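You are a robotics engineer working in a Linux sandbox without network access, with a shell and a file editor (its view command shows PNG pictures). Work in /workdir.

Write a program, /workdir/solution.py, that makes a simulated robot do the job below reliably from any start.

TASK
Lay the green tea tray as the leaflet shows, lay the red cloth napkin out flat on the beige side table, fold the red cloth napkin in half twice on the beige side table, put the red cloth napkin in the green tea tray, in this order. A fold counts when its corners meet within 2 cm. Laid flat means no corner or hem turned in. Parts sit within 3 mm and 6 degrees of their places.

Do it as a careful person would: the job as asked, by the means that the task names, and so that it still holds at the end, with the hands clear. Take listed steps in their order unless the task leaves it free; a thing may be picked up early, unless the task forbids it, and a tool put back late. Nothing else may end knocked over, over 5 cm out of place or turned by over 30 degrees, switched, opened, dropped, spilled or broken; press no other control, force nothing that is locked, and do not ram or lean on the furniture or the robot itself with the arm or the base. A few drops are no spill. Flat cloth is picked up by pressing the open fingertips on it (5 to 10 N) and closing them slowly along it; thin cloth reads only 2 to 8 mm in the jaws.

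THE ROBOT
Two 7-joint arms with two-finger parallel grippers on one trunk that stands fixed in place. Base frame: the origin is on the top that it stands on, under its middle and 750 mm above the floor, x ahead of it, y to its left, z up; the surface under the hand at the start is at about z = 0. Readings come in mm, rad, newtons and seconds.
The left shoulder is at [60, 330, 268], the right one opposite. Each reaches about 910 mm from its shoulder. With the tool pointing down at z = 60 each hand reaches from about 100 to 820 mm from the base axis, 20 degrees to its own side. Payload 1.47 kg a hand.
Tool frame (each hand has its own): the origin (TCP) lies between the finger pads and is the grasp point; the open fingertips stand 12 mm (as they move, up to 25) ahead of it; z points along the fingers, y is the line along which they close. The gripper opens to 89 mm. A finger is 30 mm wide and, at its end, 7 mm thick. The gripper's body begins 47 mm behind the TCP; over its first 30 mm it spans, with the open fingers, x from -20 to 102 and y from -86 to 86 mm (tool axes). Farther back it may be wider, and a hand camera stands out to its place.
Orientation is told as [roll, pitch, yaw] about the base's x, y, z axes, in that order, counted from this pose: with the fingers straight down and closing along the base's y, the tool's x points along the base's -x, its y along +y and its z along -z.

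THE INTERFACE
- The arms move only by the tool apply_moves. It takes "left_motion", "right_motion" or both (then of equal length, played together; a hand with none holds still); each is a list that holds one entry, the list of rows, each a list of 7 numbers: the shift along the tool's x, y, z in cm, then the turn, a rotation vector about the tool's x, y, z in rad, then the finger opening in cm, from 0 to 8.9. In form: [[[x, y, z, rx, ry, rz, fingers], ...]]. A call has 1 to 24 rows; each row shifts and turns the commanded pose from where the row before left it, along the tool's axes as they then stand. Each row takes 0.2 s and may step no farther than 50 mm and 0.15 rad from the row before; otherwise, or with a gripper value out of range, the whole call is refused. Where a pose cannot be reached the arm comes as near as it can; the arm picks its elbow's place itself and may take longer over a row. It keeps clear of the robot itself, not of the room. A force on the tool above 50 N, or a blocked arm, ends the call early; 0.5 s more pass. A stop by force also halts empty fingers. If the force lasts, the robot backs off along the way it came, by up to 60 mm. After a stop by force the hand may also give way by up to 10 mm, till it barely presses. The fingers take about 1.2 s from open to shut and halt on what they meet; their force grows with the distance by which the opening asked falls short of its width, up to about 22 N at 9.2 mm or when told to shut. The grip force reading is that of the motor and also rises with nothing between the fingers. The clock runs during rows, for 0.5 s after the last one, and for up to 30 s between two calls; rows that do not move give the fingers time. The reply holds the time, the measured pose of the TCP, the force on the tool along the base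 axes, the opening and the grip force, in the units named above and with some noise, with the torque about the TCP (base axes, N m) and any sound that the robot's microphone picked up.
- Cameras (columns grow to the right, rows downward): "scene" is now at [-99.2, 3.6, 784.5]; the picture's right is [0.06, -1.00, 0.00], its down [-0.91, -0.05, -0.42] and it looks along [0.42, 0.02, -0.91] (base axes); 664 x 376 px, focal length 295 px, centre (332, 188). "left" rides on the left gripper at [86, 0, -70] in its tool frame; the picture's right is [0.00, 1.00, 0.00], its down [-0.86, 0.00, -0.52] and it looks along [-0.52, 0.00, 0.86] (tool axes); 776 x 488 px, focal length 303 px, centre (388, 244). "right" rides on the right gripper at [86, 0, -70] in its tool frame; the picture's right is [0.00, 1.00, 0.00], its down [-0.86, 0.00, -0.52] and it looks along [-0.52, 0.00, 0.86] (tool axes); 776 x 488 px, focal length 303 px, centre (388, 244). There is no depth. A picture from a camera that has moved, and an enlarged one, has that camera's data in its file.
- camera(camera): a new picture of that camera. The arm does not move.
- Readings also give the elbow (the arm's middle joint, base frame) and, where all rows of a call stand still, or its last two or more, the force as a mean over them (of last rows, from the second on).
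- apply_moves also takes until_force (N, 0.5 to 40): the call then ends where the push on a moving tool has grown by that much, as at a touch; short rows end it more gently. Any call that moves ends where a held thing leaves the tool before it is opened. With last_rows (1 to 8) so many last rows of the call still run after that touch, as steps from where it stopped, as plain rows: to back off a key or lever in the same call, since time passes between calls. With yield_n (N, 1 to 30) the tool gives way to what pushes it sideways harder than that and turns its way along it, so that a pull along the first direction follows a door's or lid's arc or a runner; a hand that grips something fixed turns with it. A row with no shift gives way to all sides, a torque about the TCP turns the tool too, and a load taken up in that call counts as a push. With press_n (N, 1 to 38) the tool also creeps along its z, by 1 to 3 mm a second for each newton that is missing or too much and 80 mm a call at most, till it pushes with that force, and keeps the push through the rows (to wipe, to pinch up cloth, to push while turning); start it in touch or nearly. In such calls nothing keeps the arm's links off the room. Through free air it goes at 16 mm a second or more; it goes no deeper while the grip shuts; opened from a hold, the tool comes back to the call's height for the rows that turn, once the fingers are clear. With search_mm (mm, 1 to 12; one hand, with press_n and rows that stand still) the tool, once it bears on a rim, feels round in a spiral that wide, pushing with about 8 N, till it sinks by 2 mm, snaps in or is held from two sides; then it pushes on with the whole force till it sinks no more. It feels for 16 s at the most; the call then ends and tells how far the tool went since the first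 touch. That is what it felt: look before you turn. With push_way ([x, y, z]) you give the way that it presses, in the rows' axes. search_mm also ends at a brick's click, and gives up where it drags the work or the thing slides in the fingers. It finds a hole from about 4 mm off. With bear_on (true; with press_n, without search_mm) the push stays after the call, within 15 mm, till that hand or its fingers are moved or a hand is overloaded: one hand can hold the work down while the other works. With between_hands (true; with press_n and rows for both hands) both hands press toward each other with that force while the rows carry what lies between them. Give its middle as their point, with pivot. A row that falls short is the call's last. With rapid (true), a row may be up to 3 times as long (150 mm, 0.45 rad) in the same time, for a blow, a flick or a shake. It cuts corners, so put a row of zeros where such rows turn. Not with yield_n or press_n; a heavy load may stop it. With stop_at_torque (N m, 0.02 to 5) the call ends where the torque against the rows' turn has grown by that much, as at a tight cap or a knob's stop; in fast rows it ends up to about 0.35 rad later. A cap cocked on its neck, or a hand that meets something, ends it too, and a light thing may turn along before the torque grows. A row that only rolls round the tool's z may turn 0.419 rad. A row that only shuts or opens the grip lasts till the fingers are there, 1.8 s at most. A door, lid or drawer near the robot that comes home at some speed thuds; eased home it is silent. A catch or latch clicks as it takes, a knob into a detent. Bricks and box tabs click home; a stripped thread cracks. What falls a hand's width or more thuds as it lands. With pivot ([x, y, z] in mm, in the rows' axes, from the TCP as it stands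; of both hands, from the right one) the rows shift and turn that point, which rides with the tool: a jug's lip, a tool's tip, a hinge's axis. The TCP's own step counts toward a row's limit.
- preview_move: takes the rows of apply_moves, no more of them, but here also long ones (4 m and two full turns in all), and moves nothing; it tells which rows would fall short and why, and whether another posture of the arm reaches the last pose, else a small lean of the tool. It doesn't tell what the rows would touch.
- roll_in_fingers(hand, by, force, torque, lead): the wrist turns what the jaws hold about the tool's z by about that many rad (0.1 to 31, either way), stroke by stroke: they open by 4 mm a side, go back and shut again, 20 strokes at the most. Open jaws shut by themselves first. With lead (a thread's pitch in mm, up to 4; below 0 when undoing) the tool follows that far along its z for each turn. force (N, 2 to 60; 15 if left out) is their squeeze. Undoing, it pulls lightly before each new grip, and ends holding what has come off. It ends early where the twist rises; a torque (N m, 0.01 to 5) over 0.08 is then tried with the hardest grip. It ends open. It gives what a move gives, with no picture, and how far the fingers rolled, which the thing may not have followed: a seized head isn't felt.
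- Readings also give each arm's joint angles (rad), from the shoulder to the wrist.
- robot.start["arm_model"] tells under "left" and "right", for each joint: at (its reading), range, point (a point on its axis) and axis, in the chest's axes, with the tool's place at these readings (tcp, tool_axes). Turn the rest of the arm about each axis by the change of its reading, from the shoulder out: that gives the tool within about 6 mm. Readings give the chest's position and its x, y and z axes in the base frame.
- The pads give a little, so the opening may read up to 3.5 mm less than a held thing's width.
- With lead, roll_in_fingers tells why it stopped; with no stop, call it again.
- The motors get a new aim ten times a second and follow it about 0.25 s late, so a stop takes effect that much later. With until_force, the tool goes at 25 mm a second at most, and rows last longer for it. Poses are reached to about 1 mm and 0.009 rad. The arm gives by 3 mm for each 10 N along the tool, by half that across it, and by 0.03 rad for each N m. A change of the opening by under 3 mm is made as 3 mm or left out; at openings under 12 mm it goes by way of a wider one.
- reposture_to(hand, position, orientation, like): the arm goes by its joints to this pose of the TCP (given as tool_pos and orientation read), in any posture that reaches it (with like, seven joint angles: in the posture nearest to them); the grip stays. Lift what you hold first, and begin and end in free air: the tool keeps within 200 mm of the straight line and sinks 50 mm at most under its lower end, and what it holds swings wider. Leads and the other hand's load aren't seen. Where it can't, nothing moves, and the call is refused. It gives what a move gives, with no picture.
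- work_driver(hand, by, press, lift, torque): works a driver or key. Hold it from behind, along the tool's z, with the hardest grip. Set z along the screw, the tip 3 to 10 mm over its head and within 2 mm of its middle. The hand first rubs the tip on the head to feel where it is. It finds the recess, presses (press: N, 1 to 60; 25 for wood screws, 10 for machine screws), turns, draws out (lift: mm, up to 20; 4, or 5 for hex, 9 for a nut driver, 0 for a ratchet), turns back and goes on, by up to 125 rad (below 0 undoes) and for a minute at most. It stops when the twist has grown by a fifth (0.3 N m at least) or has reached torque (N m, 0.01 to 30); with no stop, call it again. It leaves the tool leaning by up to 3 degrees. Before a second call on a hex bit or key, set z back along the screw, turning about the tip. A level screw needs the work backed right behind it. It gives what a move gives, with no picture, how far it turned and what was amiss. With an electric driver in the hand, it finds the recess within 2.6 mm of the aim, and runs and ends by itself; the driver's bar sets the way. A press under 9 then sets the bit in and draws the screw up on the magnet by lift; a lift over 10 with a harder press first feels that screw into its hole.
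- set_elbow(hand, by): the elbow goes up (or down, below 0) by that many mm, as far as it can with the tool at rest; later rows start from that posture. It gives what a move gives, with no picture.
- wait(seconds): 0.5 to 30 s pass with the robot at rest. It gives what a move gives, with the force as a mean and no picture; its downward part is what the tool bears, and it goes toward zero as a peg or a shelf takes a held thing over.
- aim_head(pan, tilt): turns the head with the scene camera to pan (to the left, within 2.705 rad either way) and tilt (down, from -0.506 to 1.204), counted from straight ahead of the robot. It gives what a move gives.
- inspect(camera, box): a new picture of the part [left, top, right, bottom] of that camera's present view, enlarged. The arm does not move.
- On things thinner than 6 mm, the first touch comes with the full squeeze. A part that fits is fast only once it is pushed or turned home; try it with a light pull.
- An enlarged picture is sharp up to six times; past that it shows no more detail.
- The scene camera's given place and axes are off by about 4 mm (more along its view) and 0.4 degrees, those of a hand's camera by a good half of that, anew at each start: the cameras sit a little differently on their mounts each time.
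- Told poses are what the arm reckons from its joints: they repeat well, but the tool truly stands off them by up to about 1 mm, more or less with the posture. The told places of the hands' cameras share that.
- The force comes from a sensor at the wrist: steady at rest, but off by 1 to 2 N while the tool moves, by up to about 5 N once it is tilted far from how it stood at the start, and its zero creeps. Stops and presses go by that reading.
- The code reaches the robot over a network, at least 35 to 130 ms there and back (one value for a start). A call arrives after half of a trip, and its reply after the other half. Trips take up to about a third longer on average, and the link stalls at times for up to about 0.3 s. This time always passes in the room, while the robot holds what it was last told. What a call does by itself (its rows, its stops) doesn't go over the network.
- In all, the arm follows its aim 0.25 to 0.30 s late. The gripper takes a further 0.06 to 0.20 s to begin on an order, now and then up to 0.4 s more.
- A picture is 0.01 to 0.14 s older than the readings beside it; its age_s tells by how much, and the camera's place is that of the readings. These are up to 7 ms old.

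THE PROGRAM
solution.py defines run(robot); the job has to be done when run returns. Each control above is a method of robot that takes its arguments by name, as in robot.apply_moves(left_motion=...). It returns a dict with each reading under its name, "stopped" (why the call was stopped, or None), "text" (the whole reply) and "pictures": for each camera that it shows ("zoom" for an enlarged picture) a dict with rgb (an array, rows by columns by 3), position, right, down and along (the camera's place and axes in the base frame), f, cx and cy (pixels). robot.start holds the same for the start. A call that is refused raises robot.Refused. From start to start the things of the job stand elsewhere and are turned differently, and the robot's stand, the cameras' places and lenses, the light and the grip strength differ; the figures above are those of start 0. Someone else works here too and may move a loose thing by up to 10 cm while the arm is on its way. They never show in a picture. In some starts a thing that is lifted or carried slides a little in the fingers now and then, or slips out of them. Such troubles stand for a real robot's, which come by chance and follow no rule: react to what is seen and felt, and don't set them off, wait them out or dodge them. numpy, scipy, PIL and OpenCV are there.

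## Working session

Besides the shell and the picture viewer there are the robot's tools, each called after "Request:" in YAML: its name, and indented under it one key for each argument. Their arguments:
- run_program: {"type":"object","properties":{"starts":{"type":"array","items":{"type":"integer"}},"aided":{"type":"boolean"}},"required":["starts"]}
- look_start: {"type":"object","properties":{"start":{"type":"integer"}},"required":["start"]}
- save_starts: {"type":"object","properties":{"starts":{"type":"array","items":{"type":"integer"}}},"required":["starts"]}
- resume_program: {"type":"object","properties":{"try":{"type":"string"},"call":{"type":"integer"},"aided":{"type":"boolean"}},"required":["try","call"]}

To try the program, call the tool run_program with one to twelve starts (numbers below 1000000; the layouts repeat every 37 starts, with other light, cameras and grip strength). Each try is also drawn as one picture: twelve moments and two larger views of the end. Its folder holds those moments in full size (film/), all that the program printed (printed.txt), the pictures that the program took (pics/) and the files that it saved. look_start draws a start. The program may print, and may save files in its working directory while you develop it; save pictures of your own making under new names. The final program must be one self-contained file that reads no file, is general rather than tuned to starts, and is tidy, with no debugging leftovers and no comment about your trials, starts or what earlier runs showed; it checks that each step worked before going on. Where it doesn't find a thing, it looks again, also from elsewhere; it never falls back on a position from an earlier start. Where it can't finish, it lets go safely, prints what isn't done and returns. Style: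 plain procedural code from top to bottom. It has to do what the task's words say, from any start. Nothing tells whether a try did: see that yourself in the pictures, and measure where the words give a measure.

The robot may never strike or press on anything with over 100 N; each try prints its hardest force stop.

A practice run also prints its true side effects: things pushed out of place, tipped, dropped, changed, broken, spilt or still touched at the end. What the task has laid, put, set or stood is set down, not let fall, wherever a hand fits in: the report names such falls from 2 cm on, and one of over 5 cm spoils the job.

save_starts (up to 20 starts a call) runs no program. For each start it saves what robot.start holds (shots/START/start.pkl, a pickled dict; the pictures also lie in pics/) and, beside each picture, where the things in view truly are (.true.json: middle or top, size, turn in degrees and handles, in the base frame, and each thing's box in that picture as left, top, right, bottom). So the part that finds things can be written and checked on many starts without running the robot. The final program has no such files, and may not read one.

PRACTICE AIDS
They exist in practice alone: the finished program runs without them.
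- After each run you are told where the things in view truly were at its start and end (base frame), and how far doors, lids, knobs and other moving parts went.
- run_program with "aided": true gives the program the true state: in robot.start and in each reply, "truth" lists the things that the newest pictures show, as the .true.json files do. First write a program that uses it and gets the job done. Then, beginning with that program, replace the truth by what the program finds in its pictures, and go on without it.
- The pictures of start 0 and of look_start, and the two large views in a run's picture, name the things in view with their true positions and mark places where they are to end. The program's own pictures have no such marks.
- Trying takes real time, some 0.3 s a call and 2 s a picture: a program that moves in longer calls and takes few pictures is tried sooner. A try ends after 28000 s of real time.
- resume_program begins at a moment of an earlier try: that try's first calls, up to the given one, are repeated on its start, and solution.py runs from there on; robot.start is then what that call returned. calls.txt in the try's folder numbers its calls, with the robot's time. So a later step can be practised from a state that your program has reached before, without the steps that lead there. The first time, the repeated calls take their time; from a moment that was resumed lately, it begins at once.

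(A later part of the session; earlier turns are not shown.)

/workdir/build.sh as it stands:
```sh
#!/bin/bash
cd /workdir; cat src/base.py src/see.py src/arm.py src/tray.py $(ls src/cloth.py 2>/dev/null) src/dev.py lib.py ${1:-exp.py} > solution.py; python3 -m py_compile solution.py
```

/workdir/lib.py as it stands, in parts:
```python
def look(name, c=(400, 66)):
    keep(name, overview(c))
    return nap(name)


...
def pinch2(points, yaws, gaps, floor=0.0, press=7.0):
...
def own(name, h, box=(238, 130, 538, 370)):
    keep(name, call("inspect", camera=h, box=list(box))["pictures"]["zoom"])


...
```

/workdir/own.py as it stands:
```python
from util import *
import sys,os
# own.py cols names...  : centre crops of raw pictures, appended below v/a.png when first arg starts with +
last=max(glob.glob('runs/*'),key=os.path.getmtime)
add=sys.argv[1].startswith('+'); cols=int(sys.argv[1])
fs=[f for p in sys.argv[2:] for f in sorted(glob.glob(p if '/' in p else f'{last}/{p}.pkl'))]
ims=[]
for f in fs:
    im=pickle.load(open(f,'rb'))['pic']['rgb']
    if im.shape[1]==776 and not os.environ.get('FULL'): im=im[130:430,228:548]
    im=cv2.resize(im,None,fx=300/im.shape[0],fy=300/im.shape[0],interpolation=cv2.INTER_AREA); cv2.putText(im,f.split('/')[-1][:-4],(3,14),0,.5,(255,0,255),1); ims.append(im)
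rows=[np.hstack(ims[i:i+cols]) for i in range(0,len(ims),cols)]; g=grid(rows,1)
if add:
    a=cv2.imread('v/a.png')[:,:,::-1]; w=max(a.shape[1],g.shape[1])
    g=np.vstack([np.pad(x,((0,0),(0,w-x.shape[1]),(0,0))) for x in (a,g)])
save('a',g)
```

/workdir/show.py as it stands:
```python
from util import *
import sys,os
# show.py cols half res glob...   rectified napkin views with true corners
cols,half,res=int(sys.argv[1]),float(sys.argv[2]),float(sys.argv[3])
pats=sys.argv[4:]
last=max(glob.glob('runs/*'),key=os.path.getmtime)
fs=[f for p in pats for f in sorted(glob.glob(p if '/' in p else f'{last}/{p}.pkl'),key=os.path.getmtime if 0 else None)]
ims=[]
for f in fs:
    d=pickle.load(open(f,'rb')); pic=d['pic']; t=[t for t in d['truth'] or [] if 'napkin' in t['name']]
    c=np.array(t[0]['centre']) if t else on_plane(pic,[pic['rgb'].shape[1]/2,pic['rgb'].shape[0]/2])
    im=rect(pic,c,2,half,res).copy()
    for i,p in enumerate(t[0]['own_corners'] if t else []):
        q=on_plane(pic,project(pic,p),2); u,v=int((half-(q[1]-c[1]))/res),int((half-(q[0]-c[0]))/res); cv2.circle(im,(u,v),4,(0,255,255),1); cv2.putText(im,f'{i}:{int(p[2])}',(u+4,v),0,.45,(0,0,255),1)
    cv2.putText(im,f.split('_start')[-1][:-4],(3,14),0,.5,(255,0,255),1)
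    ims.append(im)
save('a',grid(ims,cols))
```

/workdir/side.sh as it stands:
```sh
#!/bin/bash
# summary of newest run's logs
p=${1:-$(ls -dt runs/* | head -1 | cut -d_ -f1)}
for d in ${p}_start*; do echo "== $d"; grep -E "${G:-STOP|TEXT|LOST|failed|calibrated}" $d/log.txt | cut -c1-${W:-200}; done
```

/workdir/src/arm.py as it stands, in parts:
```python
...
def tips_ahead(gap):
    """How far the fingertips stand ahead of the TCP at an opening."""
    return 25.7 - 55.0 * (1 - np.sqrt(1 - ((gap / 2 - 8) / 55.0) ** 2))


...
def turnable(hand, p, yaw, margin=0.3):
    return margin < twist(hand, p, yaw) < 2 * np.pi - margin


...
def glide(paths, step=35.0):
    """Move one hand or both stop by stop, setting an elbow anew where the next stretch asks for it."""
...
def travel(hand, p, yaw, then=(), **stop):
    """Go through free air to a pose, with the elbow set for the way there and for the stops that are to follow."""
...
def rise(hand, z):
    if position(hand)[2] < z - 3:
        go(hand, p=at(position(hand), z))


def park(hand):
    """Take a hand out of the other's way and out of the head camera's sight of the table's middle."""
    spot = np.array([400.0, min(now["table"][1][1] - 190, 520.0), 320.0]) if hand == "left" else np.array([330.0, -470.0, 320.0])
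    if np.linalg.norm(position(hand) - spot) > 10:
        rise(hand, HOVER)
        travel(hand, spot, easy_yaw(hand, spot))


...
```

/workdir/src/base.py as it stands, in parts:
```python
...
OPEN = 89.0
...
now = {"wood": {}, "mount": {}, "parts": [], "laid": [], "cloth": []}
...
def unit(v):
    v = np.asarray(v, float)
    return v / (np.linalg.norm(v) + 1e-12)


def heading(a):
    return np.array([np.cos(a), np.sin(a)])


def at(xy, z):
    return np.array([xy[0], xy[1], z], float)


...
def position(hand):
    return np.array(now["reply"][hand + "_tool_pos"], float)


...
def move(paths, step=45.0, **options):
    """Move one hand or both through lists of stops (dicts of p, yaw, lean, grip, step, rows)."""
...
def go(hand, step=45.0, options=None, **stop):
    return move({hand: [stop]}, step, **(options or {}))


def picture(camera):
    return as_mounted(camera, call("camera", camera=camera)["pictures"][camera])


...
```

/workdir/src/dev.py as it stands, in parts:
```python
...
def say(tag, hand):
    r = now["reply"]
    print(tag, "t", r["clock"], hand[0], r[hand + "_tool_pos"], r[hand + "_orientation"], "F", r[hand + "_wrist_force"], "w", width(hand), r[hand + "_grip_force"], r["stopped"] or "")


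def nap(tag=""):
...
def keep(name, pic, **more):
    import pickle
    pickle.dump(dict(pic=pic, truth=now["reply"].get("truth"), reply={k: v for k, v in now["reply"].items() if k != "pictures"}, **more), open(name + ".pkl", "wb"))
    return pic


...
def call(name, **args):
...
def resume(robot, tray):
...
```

View /workdir/v/a.png

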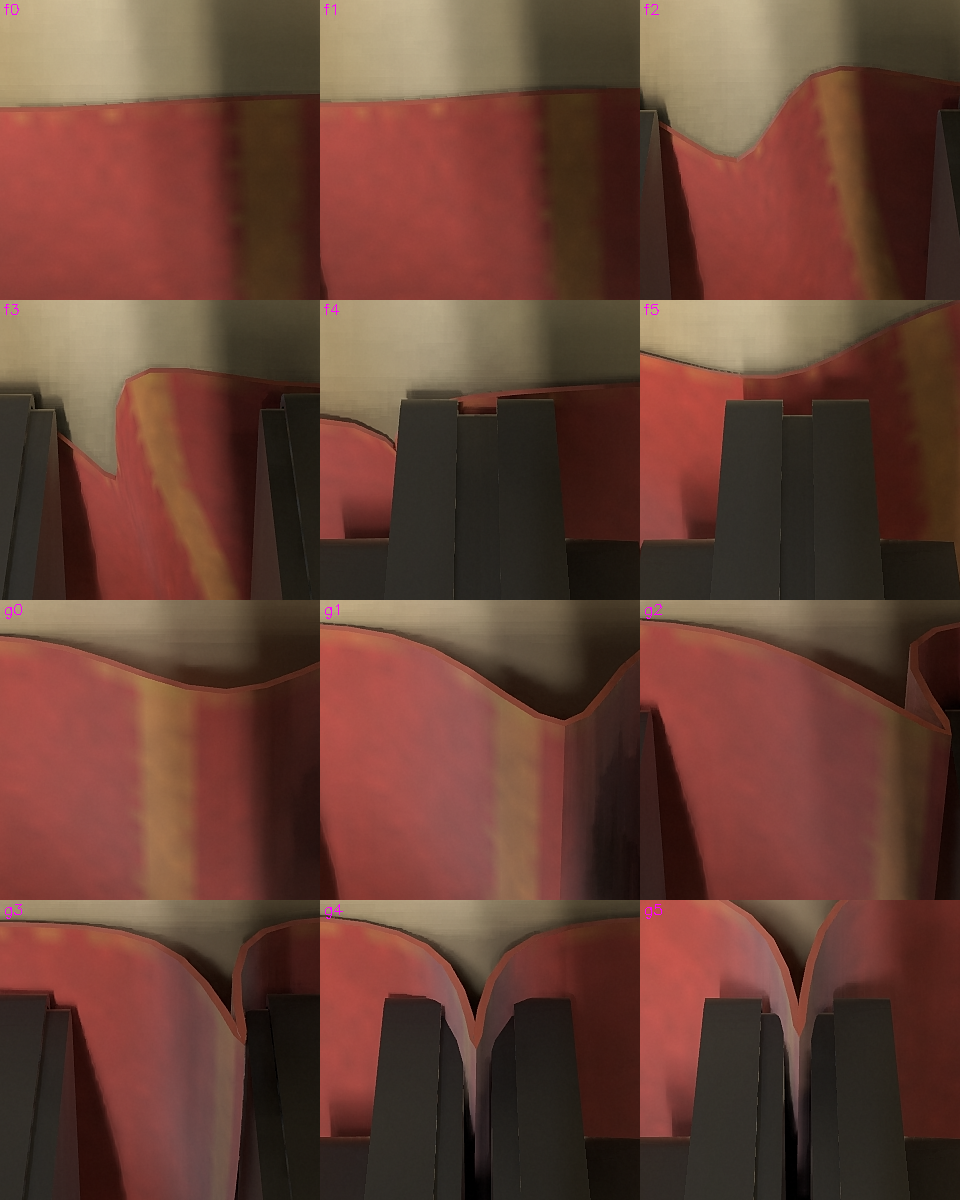

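```bash
cd /workdir && for r in 024 025 026 027 028 029 030; do echo == $r; grep -E "pinched|w [0-9]|nap" runs/${r}_start2/printed.txt | cut -c1-150; done
```

```text
== 024
pinched {'left': (1.9, 23.0, [458.5, 217.8, 37.6]), 'right': (2.3, 7.2, [428.0, -66.3, 38.2])} 672.2
f_hang nap [[397, -102, 52], [412, 211, 56], [394, 214, 50], [397, -95, 50]] top 205.0 open 0.06 {}
f_laid nap [[435, -108, 4], [419, 209, 1], [405, 212, 7], [423, -103, 1]] top 23.0 open 0.46 {}
f nap [[435, -108, 4], [416, 208, 1], [405, 212, 7], [423, -102, 1]] top 30.0 open 0.49 {}
== 025
pinched {'right': (2.3, 23.0, [483.7, 55.6, 36.7])} 713.5
hang nap [[385, 119, 54], [396, 119, 60], [407, 134, 65], [395, 102, 57]] top 211.0 open 0.1 {}
g_laid nap [[426, 130, 7], [442, 125, 7], [452, 134, 12], [416, 111, 1]] top 43.0 open 0.23 {}
g nap [[425, 130, 7], [441, 125, 7], [451, 134, 12], [415, 112, 1]] top 32.0 open 0.25 {}
== 026
pinched {'right': (2.3, 4.5, [426.7, 56.2, 37.4])} 717.3
h1 t 718.5 r [428.0, 56.5, 74.8] [-0.002, -0.007, 0.002] F [0.3, -0.4, 0.4] w 2.3 4.1 
h1 nap [[428, -100, 6], [408, 202, 1], [378, 175, 1], [393, -57, 1]] top 65.0 open 0.48 {}
pinched {'right': (2.3, 8.9, [429.9, -1.8, 35.4])} 741.5
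h2 t 742.7 r [432.3, -0.3, 75.3] [-0.002, 0.0, -0.003] F [0.5, -0.2, -0.2] w 2.3 8.1 
h2 nap [[415, -91, 7], [395, 191, 1], [360, 163, 3], [393, 11, 14]] top 75.0 open 0.46 {}
pinched {'right': (1.9, 7.2, [420.9, 117.0, 30.9])} 765.8
h3 t 767.0 r [424.5, 119.8, 75.1] [0.003, 0.003, -0.003] F [0.5, -0.1, 0.0] w 1.9 6.8 
h3 nap [[424, -103, 7], [399, 193, 1], [385, 161, 41], [386, -15, 1]] top 65.0 open 0.43 {}
== 027
i t 701.5 l [421.9, 197.9, 24.0] [0.003, 0.009, 2.353] F [-0.7, -0.8, 6.8] w 44.8 2.3 
i t 703.0 l [421.8, 198.1, 26.4] [-0.009, -0.005, 2.358] F [-1.1, -0.9, 6.0] w 20.1 0.8 
i t 710.1 l [418.5, 201.3, 67.6] [0.005, -0.005, 2.354] F [0.1, 0.3, -0.5] w 3.0 4.4 
i nap [[422, -86, 5], [415, 207, 51], [408, 213, 63], [404, -73, 1]] top 68.0 open 0.44 {}
j t 728.9 r [491.6, -75.1, 26.7] [-0.089, 0.003, 3.138] F [1.1, -2.5, 4.8] w 33.8 1.0 
j t 730.4 r [490.9, -75.1, 26.8] [-0.147, 0.0, 3.14] F [1.0, -2.5, 4.6] w 16.7 0.9 
j t 734.5 r [489.8, -73.6, 67.8] [-0.003, 0.002, 3.14] F [0.5, 0.0, 0.0] w 0.8 23.1 
j nap [[422, -86, 8], [419, 221, 1], [409, 225, 22], [420, -78, 5]] top 47.0 open 0.46 {}
== 028
k0 nap [[435, -108, 4], [416, 208, 1], [405, 212, 7], [423, -102, 1]] top 30.0 open 0.49 {}
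k1 nap [[445, -114, 3], [413, 201, 1], [406, 205, 4], [431, -106, 1]] top 23.0 open 0.49 {}
k2 nap [[445, -114, 3], [413, 201, 1], [406, 205, 4], [431, -106, 1]] top 23.0 open 0.49 {}
k3 nap [[445, -114, 3], [413, 201, 1], [407, 205, 4], [431, -106, 1]] top 24.0 open 0.49 {}
k nap [[445, -114, 3], [413, 201, 1], [407, 205, 4], [431, -106, 1]] top 24.0 open 0.49 {}
== 029
pinched {'left': (2.3, 3.3, [456.4, 217.5, 38.7]), 'right': (2.3, 3.1, [426.1, -65.7, 38.7])} 674.3
m1_hang nap [[380, -103, 41], [392, 211, 45], [374, 214, 39], [380, -96, 39]] top 195.0 open 0.06 {}
m1_laid nap [[428, -103, 4], [423, 211, 1], [420, 216, 5], [419, -96, 2]] top 40.0 open 0.46 {}
m1 nap [[428, -103, 4], [423, 211, 1], [420, 215, 5], [419, -96, 1]] top 16.0 open 0.5 {}
pinched {'right': (3.4, 5.1, [490.8, 56.2, 36.4])} 716.2
hang nap [[360, 79, 34], [360, 77, 36], [387, 92, 45], [358, 78, 42]] top 195.0 open 0.09 {}
m2_laid nap [[383, 78, 10], [406, 75, 13], [420, 90, 13], [393, 97, 1]] top 40.0 open 0.23 {}
m2 nap [[382, 77, 10], [406, 74, 13], [420, 90, 13], [392, 96, 1]] top 25.0 open 0.24 {}
== 030
pinched {'left': (2.3, 3.0, [459.0, 217.6, 37.4]), 'right': (2.3, 3.7, [427.6, -64.1, 37.1])} 674.0
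n1_hang nap [[563, -102, 41], [577, 212, 47], [558, 215, 40], [563, -95, 39]] top 196.0 open 0.07 {}
n1_laid nap [[548, -102, 1], [545, 212, 14], [549, 216, 1], [550, -95, 1]] top 28.0 open 0.51 {}
n1 nap [[548, -102, 1], [546, 212, 14], [549, 215, 1], [550, -95, 1]] top 14.0 open 0.53 {}
```

```bash
cd /workdir && cat > exp.py <<'E'

def run(robot):
    resume(robot, (372, -434))
    call("aim_head", pan=0.1, tilt=1.0)
    a, b = np.array([578.0, 171.0]), np.array([597.0, 27.0])
    u = unit(a - b)
    phi = np.arctan2(u[1], u[0])
    n = heading(phi - np.pi / 2)
    p = a - 66 * u - 30 * n
    travel("left", np.array([470.0, 330.0, 230.0]), -np.pi / 2 + np.pi, lean=(-0.1, 0.0), grip=OPEN)
    pinch2({"right": p}, {"right": phi}, {"right": 38.0})
    def see(k):
        keep(f"b_hang{k}", picture("left"))
        return nap(f"hang{k}")
    def run_(path, c, step=25):
        glide({"right": [{"p": at(c + x * n, z)} for x, z in path]}, step)
    run_([(0, 70)], p)
    see(0)
    run_([(-20, 150), (-20, 335)], p)
    see(1)
    run_([(-20, 315), (-65, 265), (-125, 205), (-185, 150)], p)
    t = see(2)
    low = t[np.argsort(t[:, 2])[:2], :2].mean(0)
    c = low + 80 * u - 20 * n
    run_([(-110, 140), (-70, 118), (-30, 80)], c, 20)
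    t = see(3)
    low = t[np.argsort(t[:, 2])[:2], :2].mean(0)
    c = low + 80 * u - 20 * n
    run_([(5, 52), (0, 33)], c, 12)
    see(4)
    go("right", grip=40.0, rows=4)
    move({"right": [{"p": position("right") + [0, 0, 20], "step": 10}, {"p": position("right") + [0, 0, 100]}]})
    see(5)
    look("b2", (480, 70))
    print(now["reply"]["clock"])
E
./build.sh
```

```text
(no output)
```

Request:
resume_program:
  try: "runs/034_start2"
  call: 421
  aided: true

```text
start 2: the program ran to its end; ended at 776 s after 34 calls; force stops 0; side effects: none; picture: runs/044_start2/film.png
truly, at the start (base frame, mm): wooden cup holder middle [394.0, 416.0, 8.0], turned -95.0 degrees; white tea beaker middle [663.0, 183.0, 38.0], turned -81.0 degrees; wooden cup holder middle [434.0, 253.0, 8.0], turned -144.0 degrees; white tea beaker middle [650.0, 344.0, 38.0], turned 70.0 degrees; brass sugar pot middle [401.0, 145.0, 24.0], turned -94.0 degrees; sugar pot lid middle [567.0, 171.0, 15.0], turned -111.0 degrees; red cloth napkin middle [244.0, 211.0, 25.0], its own corners [[282.0, 228.0, 1.0], [317.0, 132.0, 1.0], [291.0, 229.0, 40.0], [139.0, 255.0, 2.0]], 19% lying open; beige side table top [347.0, -104.0, 0.0], turned -90.0 degrees; tea tray top [372.0, -434.0, 4.0], turned -90.0 degrees; green tea tray middle [372.0, -434.0, 10.0], turned -90.0 degrees
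truly, at the end (base frame, mm): wooden cup holder middle [479.0, -356.0, 12.0], turned -35.0 degrees; white tea beaker middle [481.0, -513.0, 47.0], turned 13.0 degrees; wooden cup holder middle [480.0, -513.0, 12.0], turned -64.0 degrees; white tea beaker middle [480.0, -355.0, 47.0], turned 142.0 degrees; brass sugar pot middle [480.0, -434.0, 28.0], turned 172.0 degrees; sugar pot lid middle [480.0, -434.0, 60.0], turned 156.0 degrees; red cloth napkin middle [477.0, 103.0, 18.0], its own corners [[540.0, 9.0, 1.0], [487.0, 111.0, 29.0], [530.0, 172.0, 1.0], [477.0, 32.0, 5.0]], 18% lying open; beige side table top [347.0, -104.0, 0.0], turned -90.0 degrees; tea tray top [373.0, -434.0, 4.0], turned -90.0 degrees; green tea tray middle [373.0, -434.0, 10.0], turned -90.0 degrees; tea tray leaflet middle [649.0, -489.0, 133.0], turned -91.0 degrees
pinched {'right': (1.5, 22.9, [555.1, 100.2, 36.9])} 740.5
hang0 nap [[313, -34, 1], [594, 72, 26], [610, 29, 1], [305, -18, 5]] top 59.0 open 0.48 {}
hang1 nap [[576, 34, 42], [569, 50, 298], [625, 151, 101], [480, 31, 6]] top 324.0 open 0.14 {}
hang2 nap [[557, 25, 1], [397, 15, 123], [502, 168, 2], [480, 31, 6]] top 139.0 open 0.21 {}
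hang3 nap [[546, 15, 1], [466, 103, 50], [512, 174, 1], [479, 31, 5]] top 70.0 open 0.18 {}
hang4 nap [[541, 10, 1], [509, 113, 28], [530, 174, 1], [477, 32, 5]] top 64.0 open 0.17 {}
hang5 nap [[540, 9, 1], [487, 111, 29], [530, 172, 1], [477, 32, 5]] top 60.0 open 0.18 {}
b2 nap [[540, 9, 1], [487, 111, 29], [530, 172, 1], [477, 32, 5]] top 60.0 open 0.18 {}
776.4
```

```bash
cd /workdir && python3 show.py 1 120 1 b2 && FULL=1 python3 own.py +3 'b_hang*'; ./side.sh
```

```text
== runs/044_start2
```

View /workdir/v/a.png

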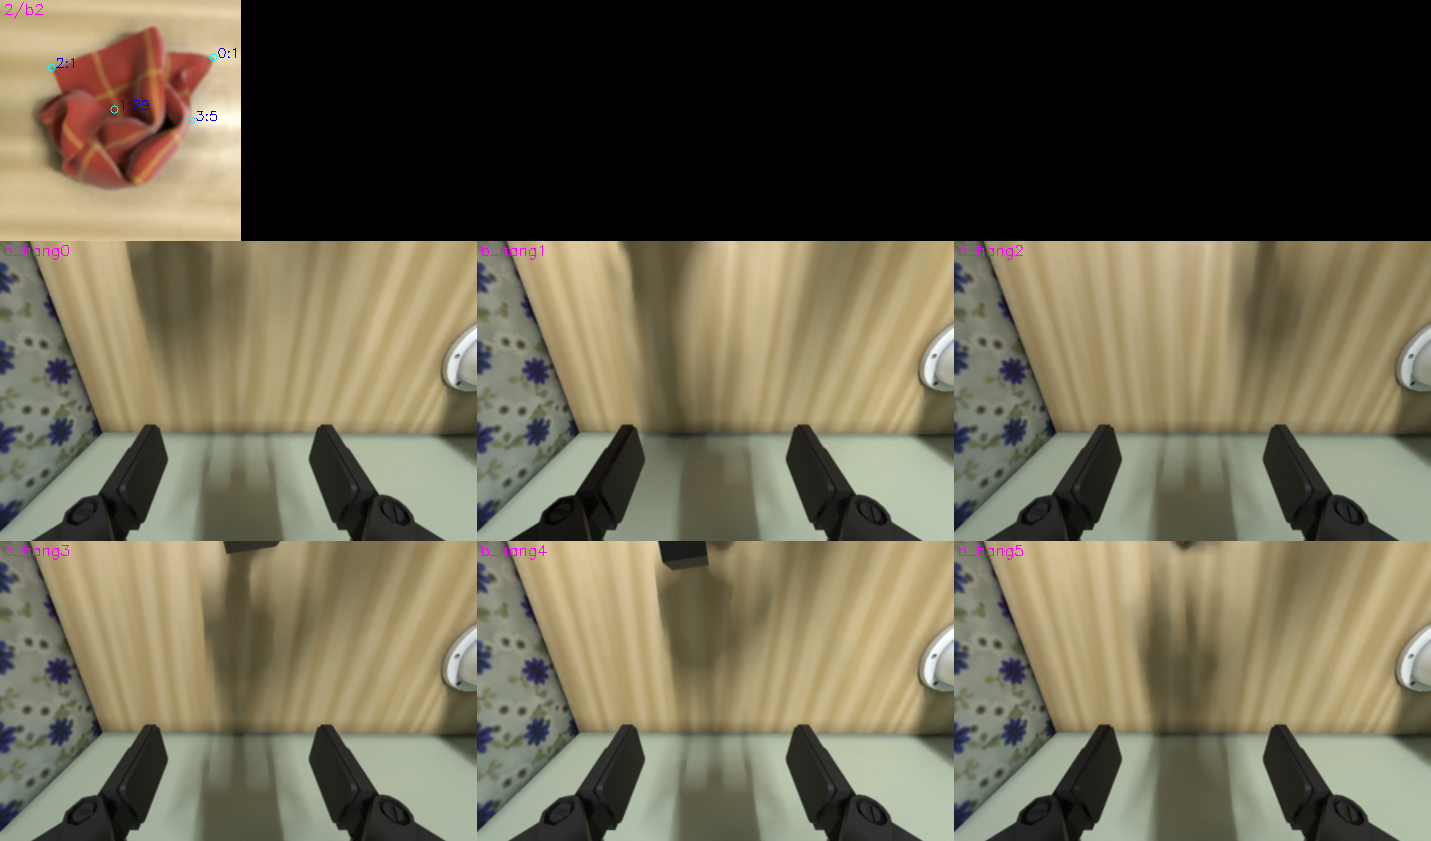

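```bash
cd /workdir && cat > exp.py <<'E'

def run(robot):
    resume(robot, (372, -434))
    a, b = np.array([421.0, 148.0]), np.array([439.0, -3.0])
    u = unit(a - b)
    phi = np.arctan2(u[1], u[0])
    n = heading(phi - np.pi / 2)
    park("left")
    h = "right"
    for tag, corner, out in (("f", np.array([597.0, 28.0]), unit(n - u)), ("g", np.array([287.0, -23.0]), unit(-n - u))):
        p = corner - 14 * out
        yaw = np.arctan2(-out[1], -out[0])
        yaw += 0 if turnable(h, p, yaw) else np.pi
        gap = 68.0
        rise(h, 80)
        travel(h, at(p, 80), yaw, grip=gap)
        go(h, p=at(p, tips_ahead(gap) + 10), step=25)
        go(h, p=at(p, tips_ahead(gap) - 6), step=3, options={"until_force": 3.0})
        go(h, rows=3, options={"press_n": 7})
        for k, g in enumerate((gap, 48, 32, 18, 0.0)):
            if k:
                go(h, grip=float(g), rows=3, options={"press_n": 7})
            own(f"{tag}{k}", h, (278, 230, 498, 370))
            say(tag, h)
        go(h, p=position(h) + [0, 0, 25], step=8)
        own(f"{tag}5", h, (278, 230, 498, 370))
        nap(tag)
        go(h, p=position(h) - [0, 0, 21], step=8)
        go(h, grip=50.0, rows=4)
        go(h, p=at(p, 80), step=15)
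        picture(h); nap(tag)
E
./build.sh; sed -i 's/if im.shape\[1\]==776 and not os.environ.get(.FULL.)/if im.shape[1]==776 and not os.environ.get("FULL")/' own.py
```

```text
(no output)
```

Request:
resume_program:
  try: "runs/034_start2"
  call: 421
  aided: true

```text
start 2: the program ran to its end; ended at 764 s after 39 calls; force stops 0; side effects: none; picture: runs/045_start2/film.png
truly, at the start (base frame, mm): wooden cup holder middle [394.0, 416.0, 8.0], turned -95.0 degrees; white tea beaker middle [663.0, 183.0, 38.0], turned -81.0 degrees; wooden cup holder middle [434.0, 253.0, 8.0], turned -144.0 degrees; white tea beaker middle [650.0, 344.0, 38.0], turned 70.0 degrees; brass sugar pot middle [401.0, 145.0, 24.0], turned -94.0 degrees; sugar pot lid middle [567.0, 171.0, 15.0], turned -111.0 degrees; red cloth napkin middle [244.0, 211.0, 25.0], its own corners [[282.0, 228.0, 1.0], [317.0, 132.0, 1.0], [291.0, 229.0, 40.0], [139.0, 255.0, 2.0]], 19% lying open; beige side table top [347.0, -104.0, 0.0], turned -90.0 degrees; tea tray top [372.0, -434.0, 4.0], turned -90.0 degrees; green tea tray middle [372.0, -434.0, 10.0], turned -90.0 degrees
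truly, at the end (base frame, mm): wooden cup holder middle [479.0, -356.0, 12.0], turned -35.0 degrees; white tea beaker middle [481.0, -513.0, 47.0], turned 13.0 degrees; wooden cup holder middle [480.0, -513.0, 12.0], turned -64.0 degrees; brass sugar pot middle [480.0, -434.0, 28.0], turned 172.0 degrees; red cloth napkin middle [431.0, 80.0, 2.0], its own corners [[284.0, -13.0, 2.0], [595.0, 21.0, 8.0], [592.0, 22.0, 1.0], [281.0, 0.0, 4.0]], 50% lying open; beige side table top [347.0, -104.0, 0.0], turned -90.0 degrees; tea tray top [373.0, -434.0, 4.0], turned -90.0 degrees; green tea tray middle [373.0, -434.0, 10.0], turned -90.0 degrees
f t 718.1 r [586.9, 37.7, 19.9] [0.0, 0.0, 2.471] F [-0.4, -1.3, 6.2] w 68.4 1.7 
f t 720.0 r [588.1, 37.9, 23.0] [0.0, -0.001, 2.471] F [-0.5, -1.0, 8.1] w 48.6 1.8 
f t 726.6 r [587.4, 37.3, 24.7] [-0.007, -0.002, 2.471] F [-1.4, -1.2, 7.5] w 32.7 1.8 
f t 728.5 r [587.5, 37.6, 26.1] [-0.009, -0.002, 2.471] F [-0.3, -1.3, 7.6] w 18.2 0.6 
f t 731.0 r [587.8, 37.6, 25.4] [-0.005, 0.0, 2.476] F [0.0, -1.2, 6.0] w 2.7 23.2 
f nap [[320, -42, 1], [592, 32, 40], [593, 33, 22], [314, -29, 5]] top 42.0 open 0.46 {}
f nap [[320, -42, 1], [609, 37, 19], [605, 37, 2], [314, -28, 5]] top 20.0 open 0.49 {}
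g t 744.9 r [297.4, -12.8, 19.5] [0.007, 0.0, -2.243] F [0.7, -0.8, 5.0] w 68.4 2.0 
g t 747.0 r [298.4, -11.8, 23.5] [0.012, 0.009, -2.241] F [1.4, -1.7, 8.9] w 49.8 2.2 
g t 748.6 r [298.7, -11.5, 25.9] [0.01, 0.007, -2.241] F [2.1, -0.8, 7.8] w 32.7 1.8 
g t 750.5 r [297.8, -11.6, 26.3] [0.007, 0.009, -2.239] F [1.9, -0.6, 6.5] w 16.0 0.9 
g t 757.2 r [297.5, -11.7, 25.8] [0.007, 0.005, -2.244] F [1.2, -0.5, 7.0] w 1.1 5.4 
g nap [[298, -27, 3], [604, 28, 10], [600, 29, 1], [293, -13, 4]] top 16.0 open 0.5 {}
g nap [[284, -13, 2], [595, 21, 8], [592, 22, 1], [281, 0, 4]] top 17.0 open 0.5 {}
```

```bash
cd /workdir && FULL=1 python3 own.py 3 'f?' 'g?'
```

```text
(no output)
```

View /workdir/v/a.png

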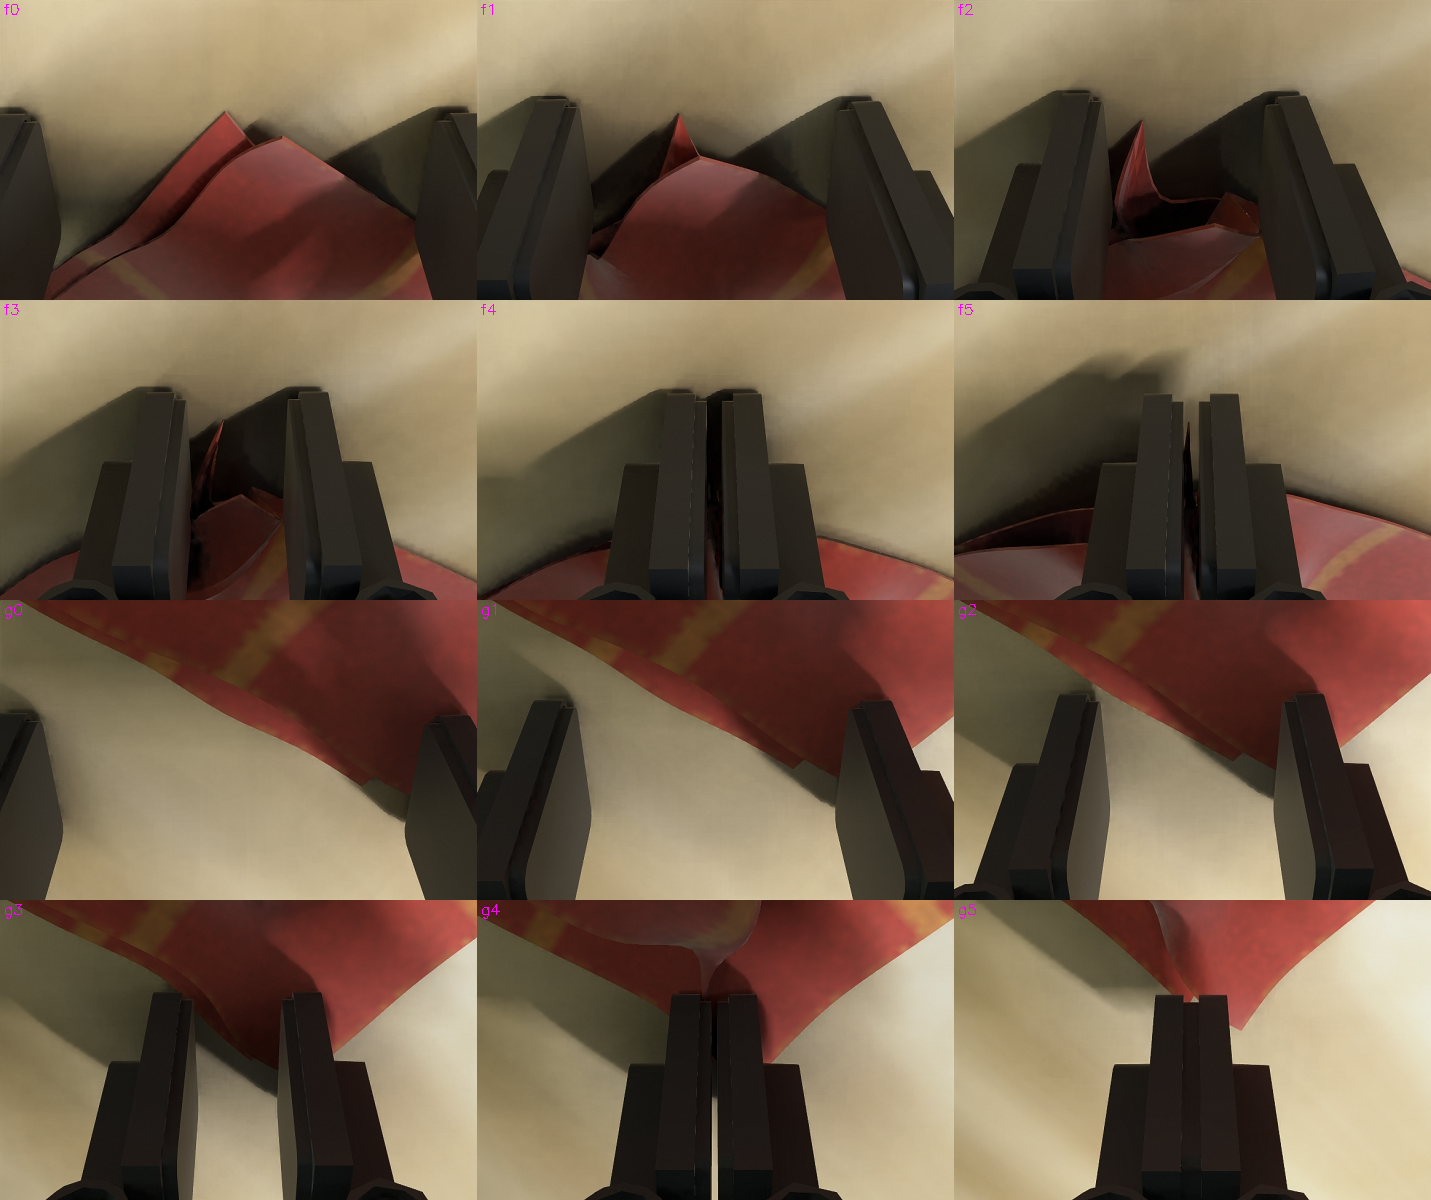

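```bash
cd /workdir; ls; cat build.sh; wc -l src/*.py lib.py exp.py
```

```text
__pycache__
build.sh
exp.py
kin.py
last.sh
leaf.py
lib.py
mont.py
own.py
pics
runs
sheet.py
shots
show.py
side.sh
solution.py
src
start0
t1.py
t2.py
t3.py
t4.py
t5.py
t6.py
t7.py
t8.py
t9.py
tl.py
util.py
v
#!/bin/bash
cd /workdir; cat src/base.py src/see.py src/arm.py src/tray.py $(ls src/cloth.py 2>/dev/null) src/dev.py lib.py ${1:-exp.py} > solution.py; python3 -m py_compile solution.py
  183 src/arm.py
  215 src/base.py
   38 src/cloth.py
   81 src/dev.py
  222 src/see.py
  304 src/tray.py
  206 lib.py
   31 exp.py
 1280 total
```

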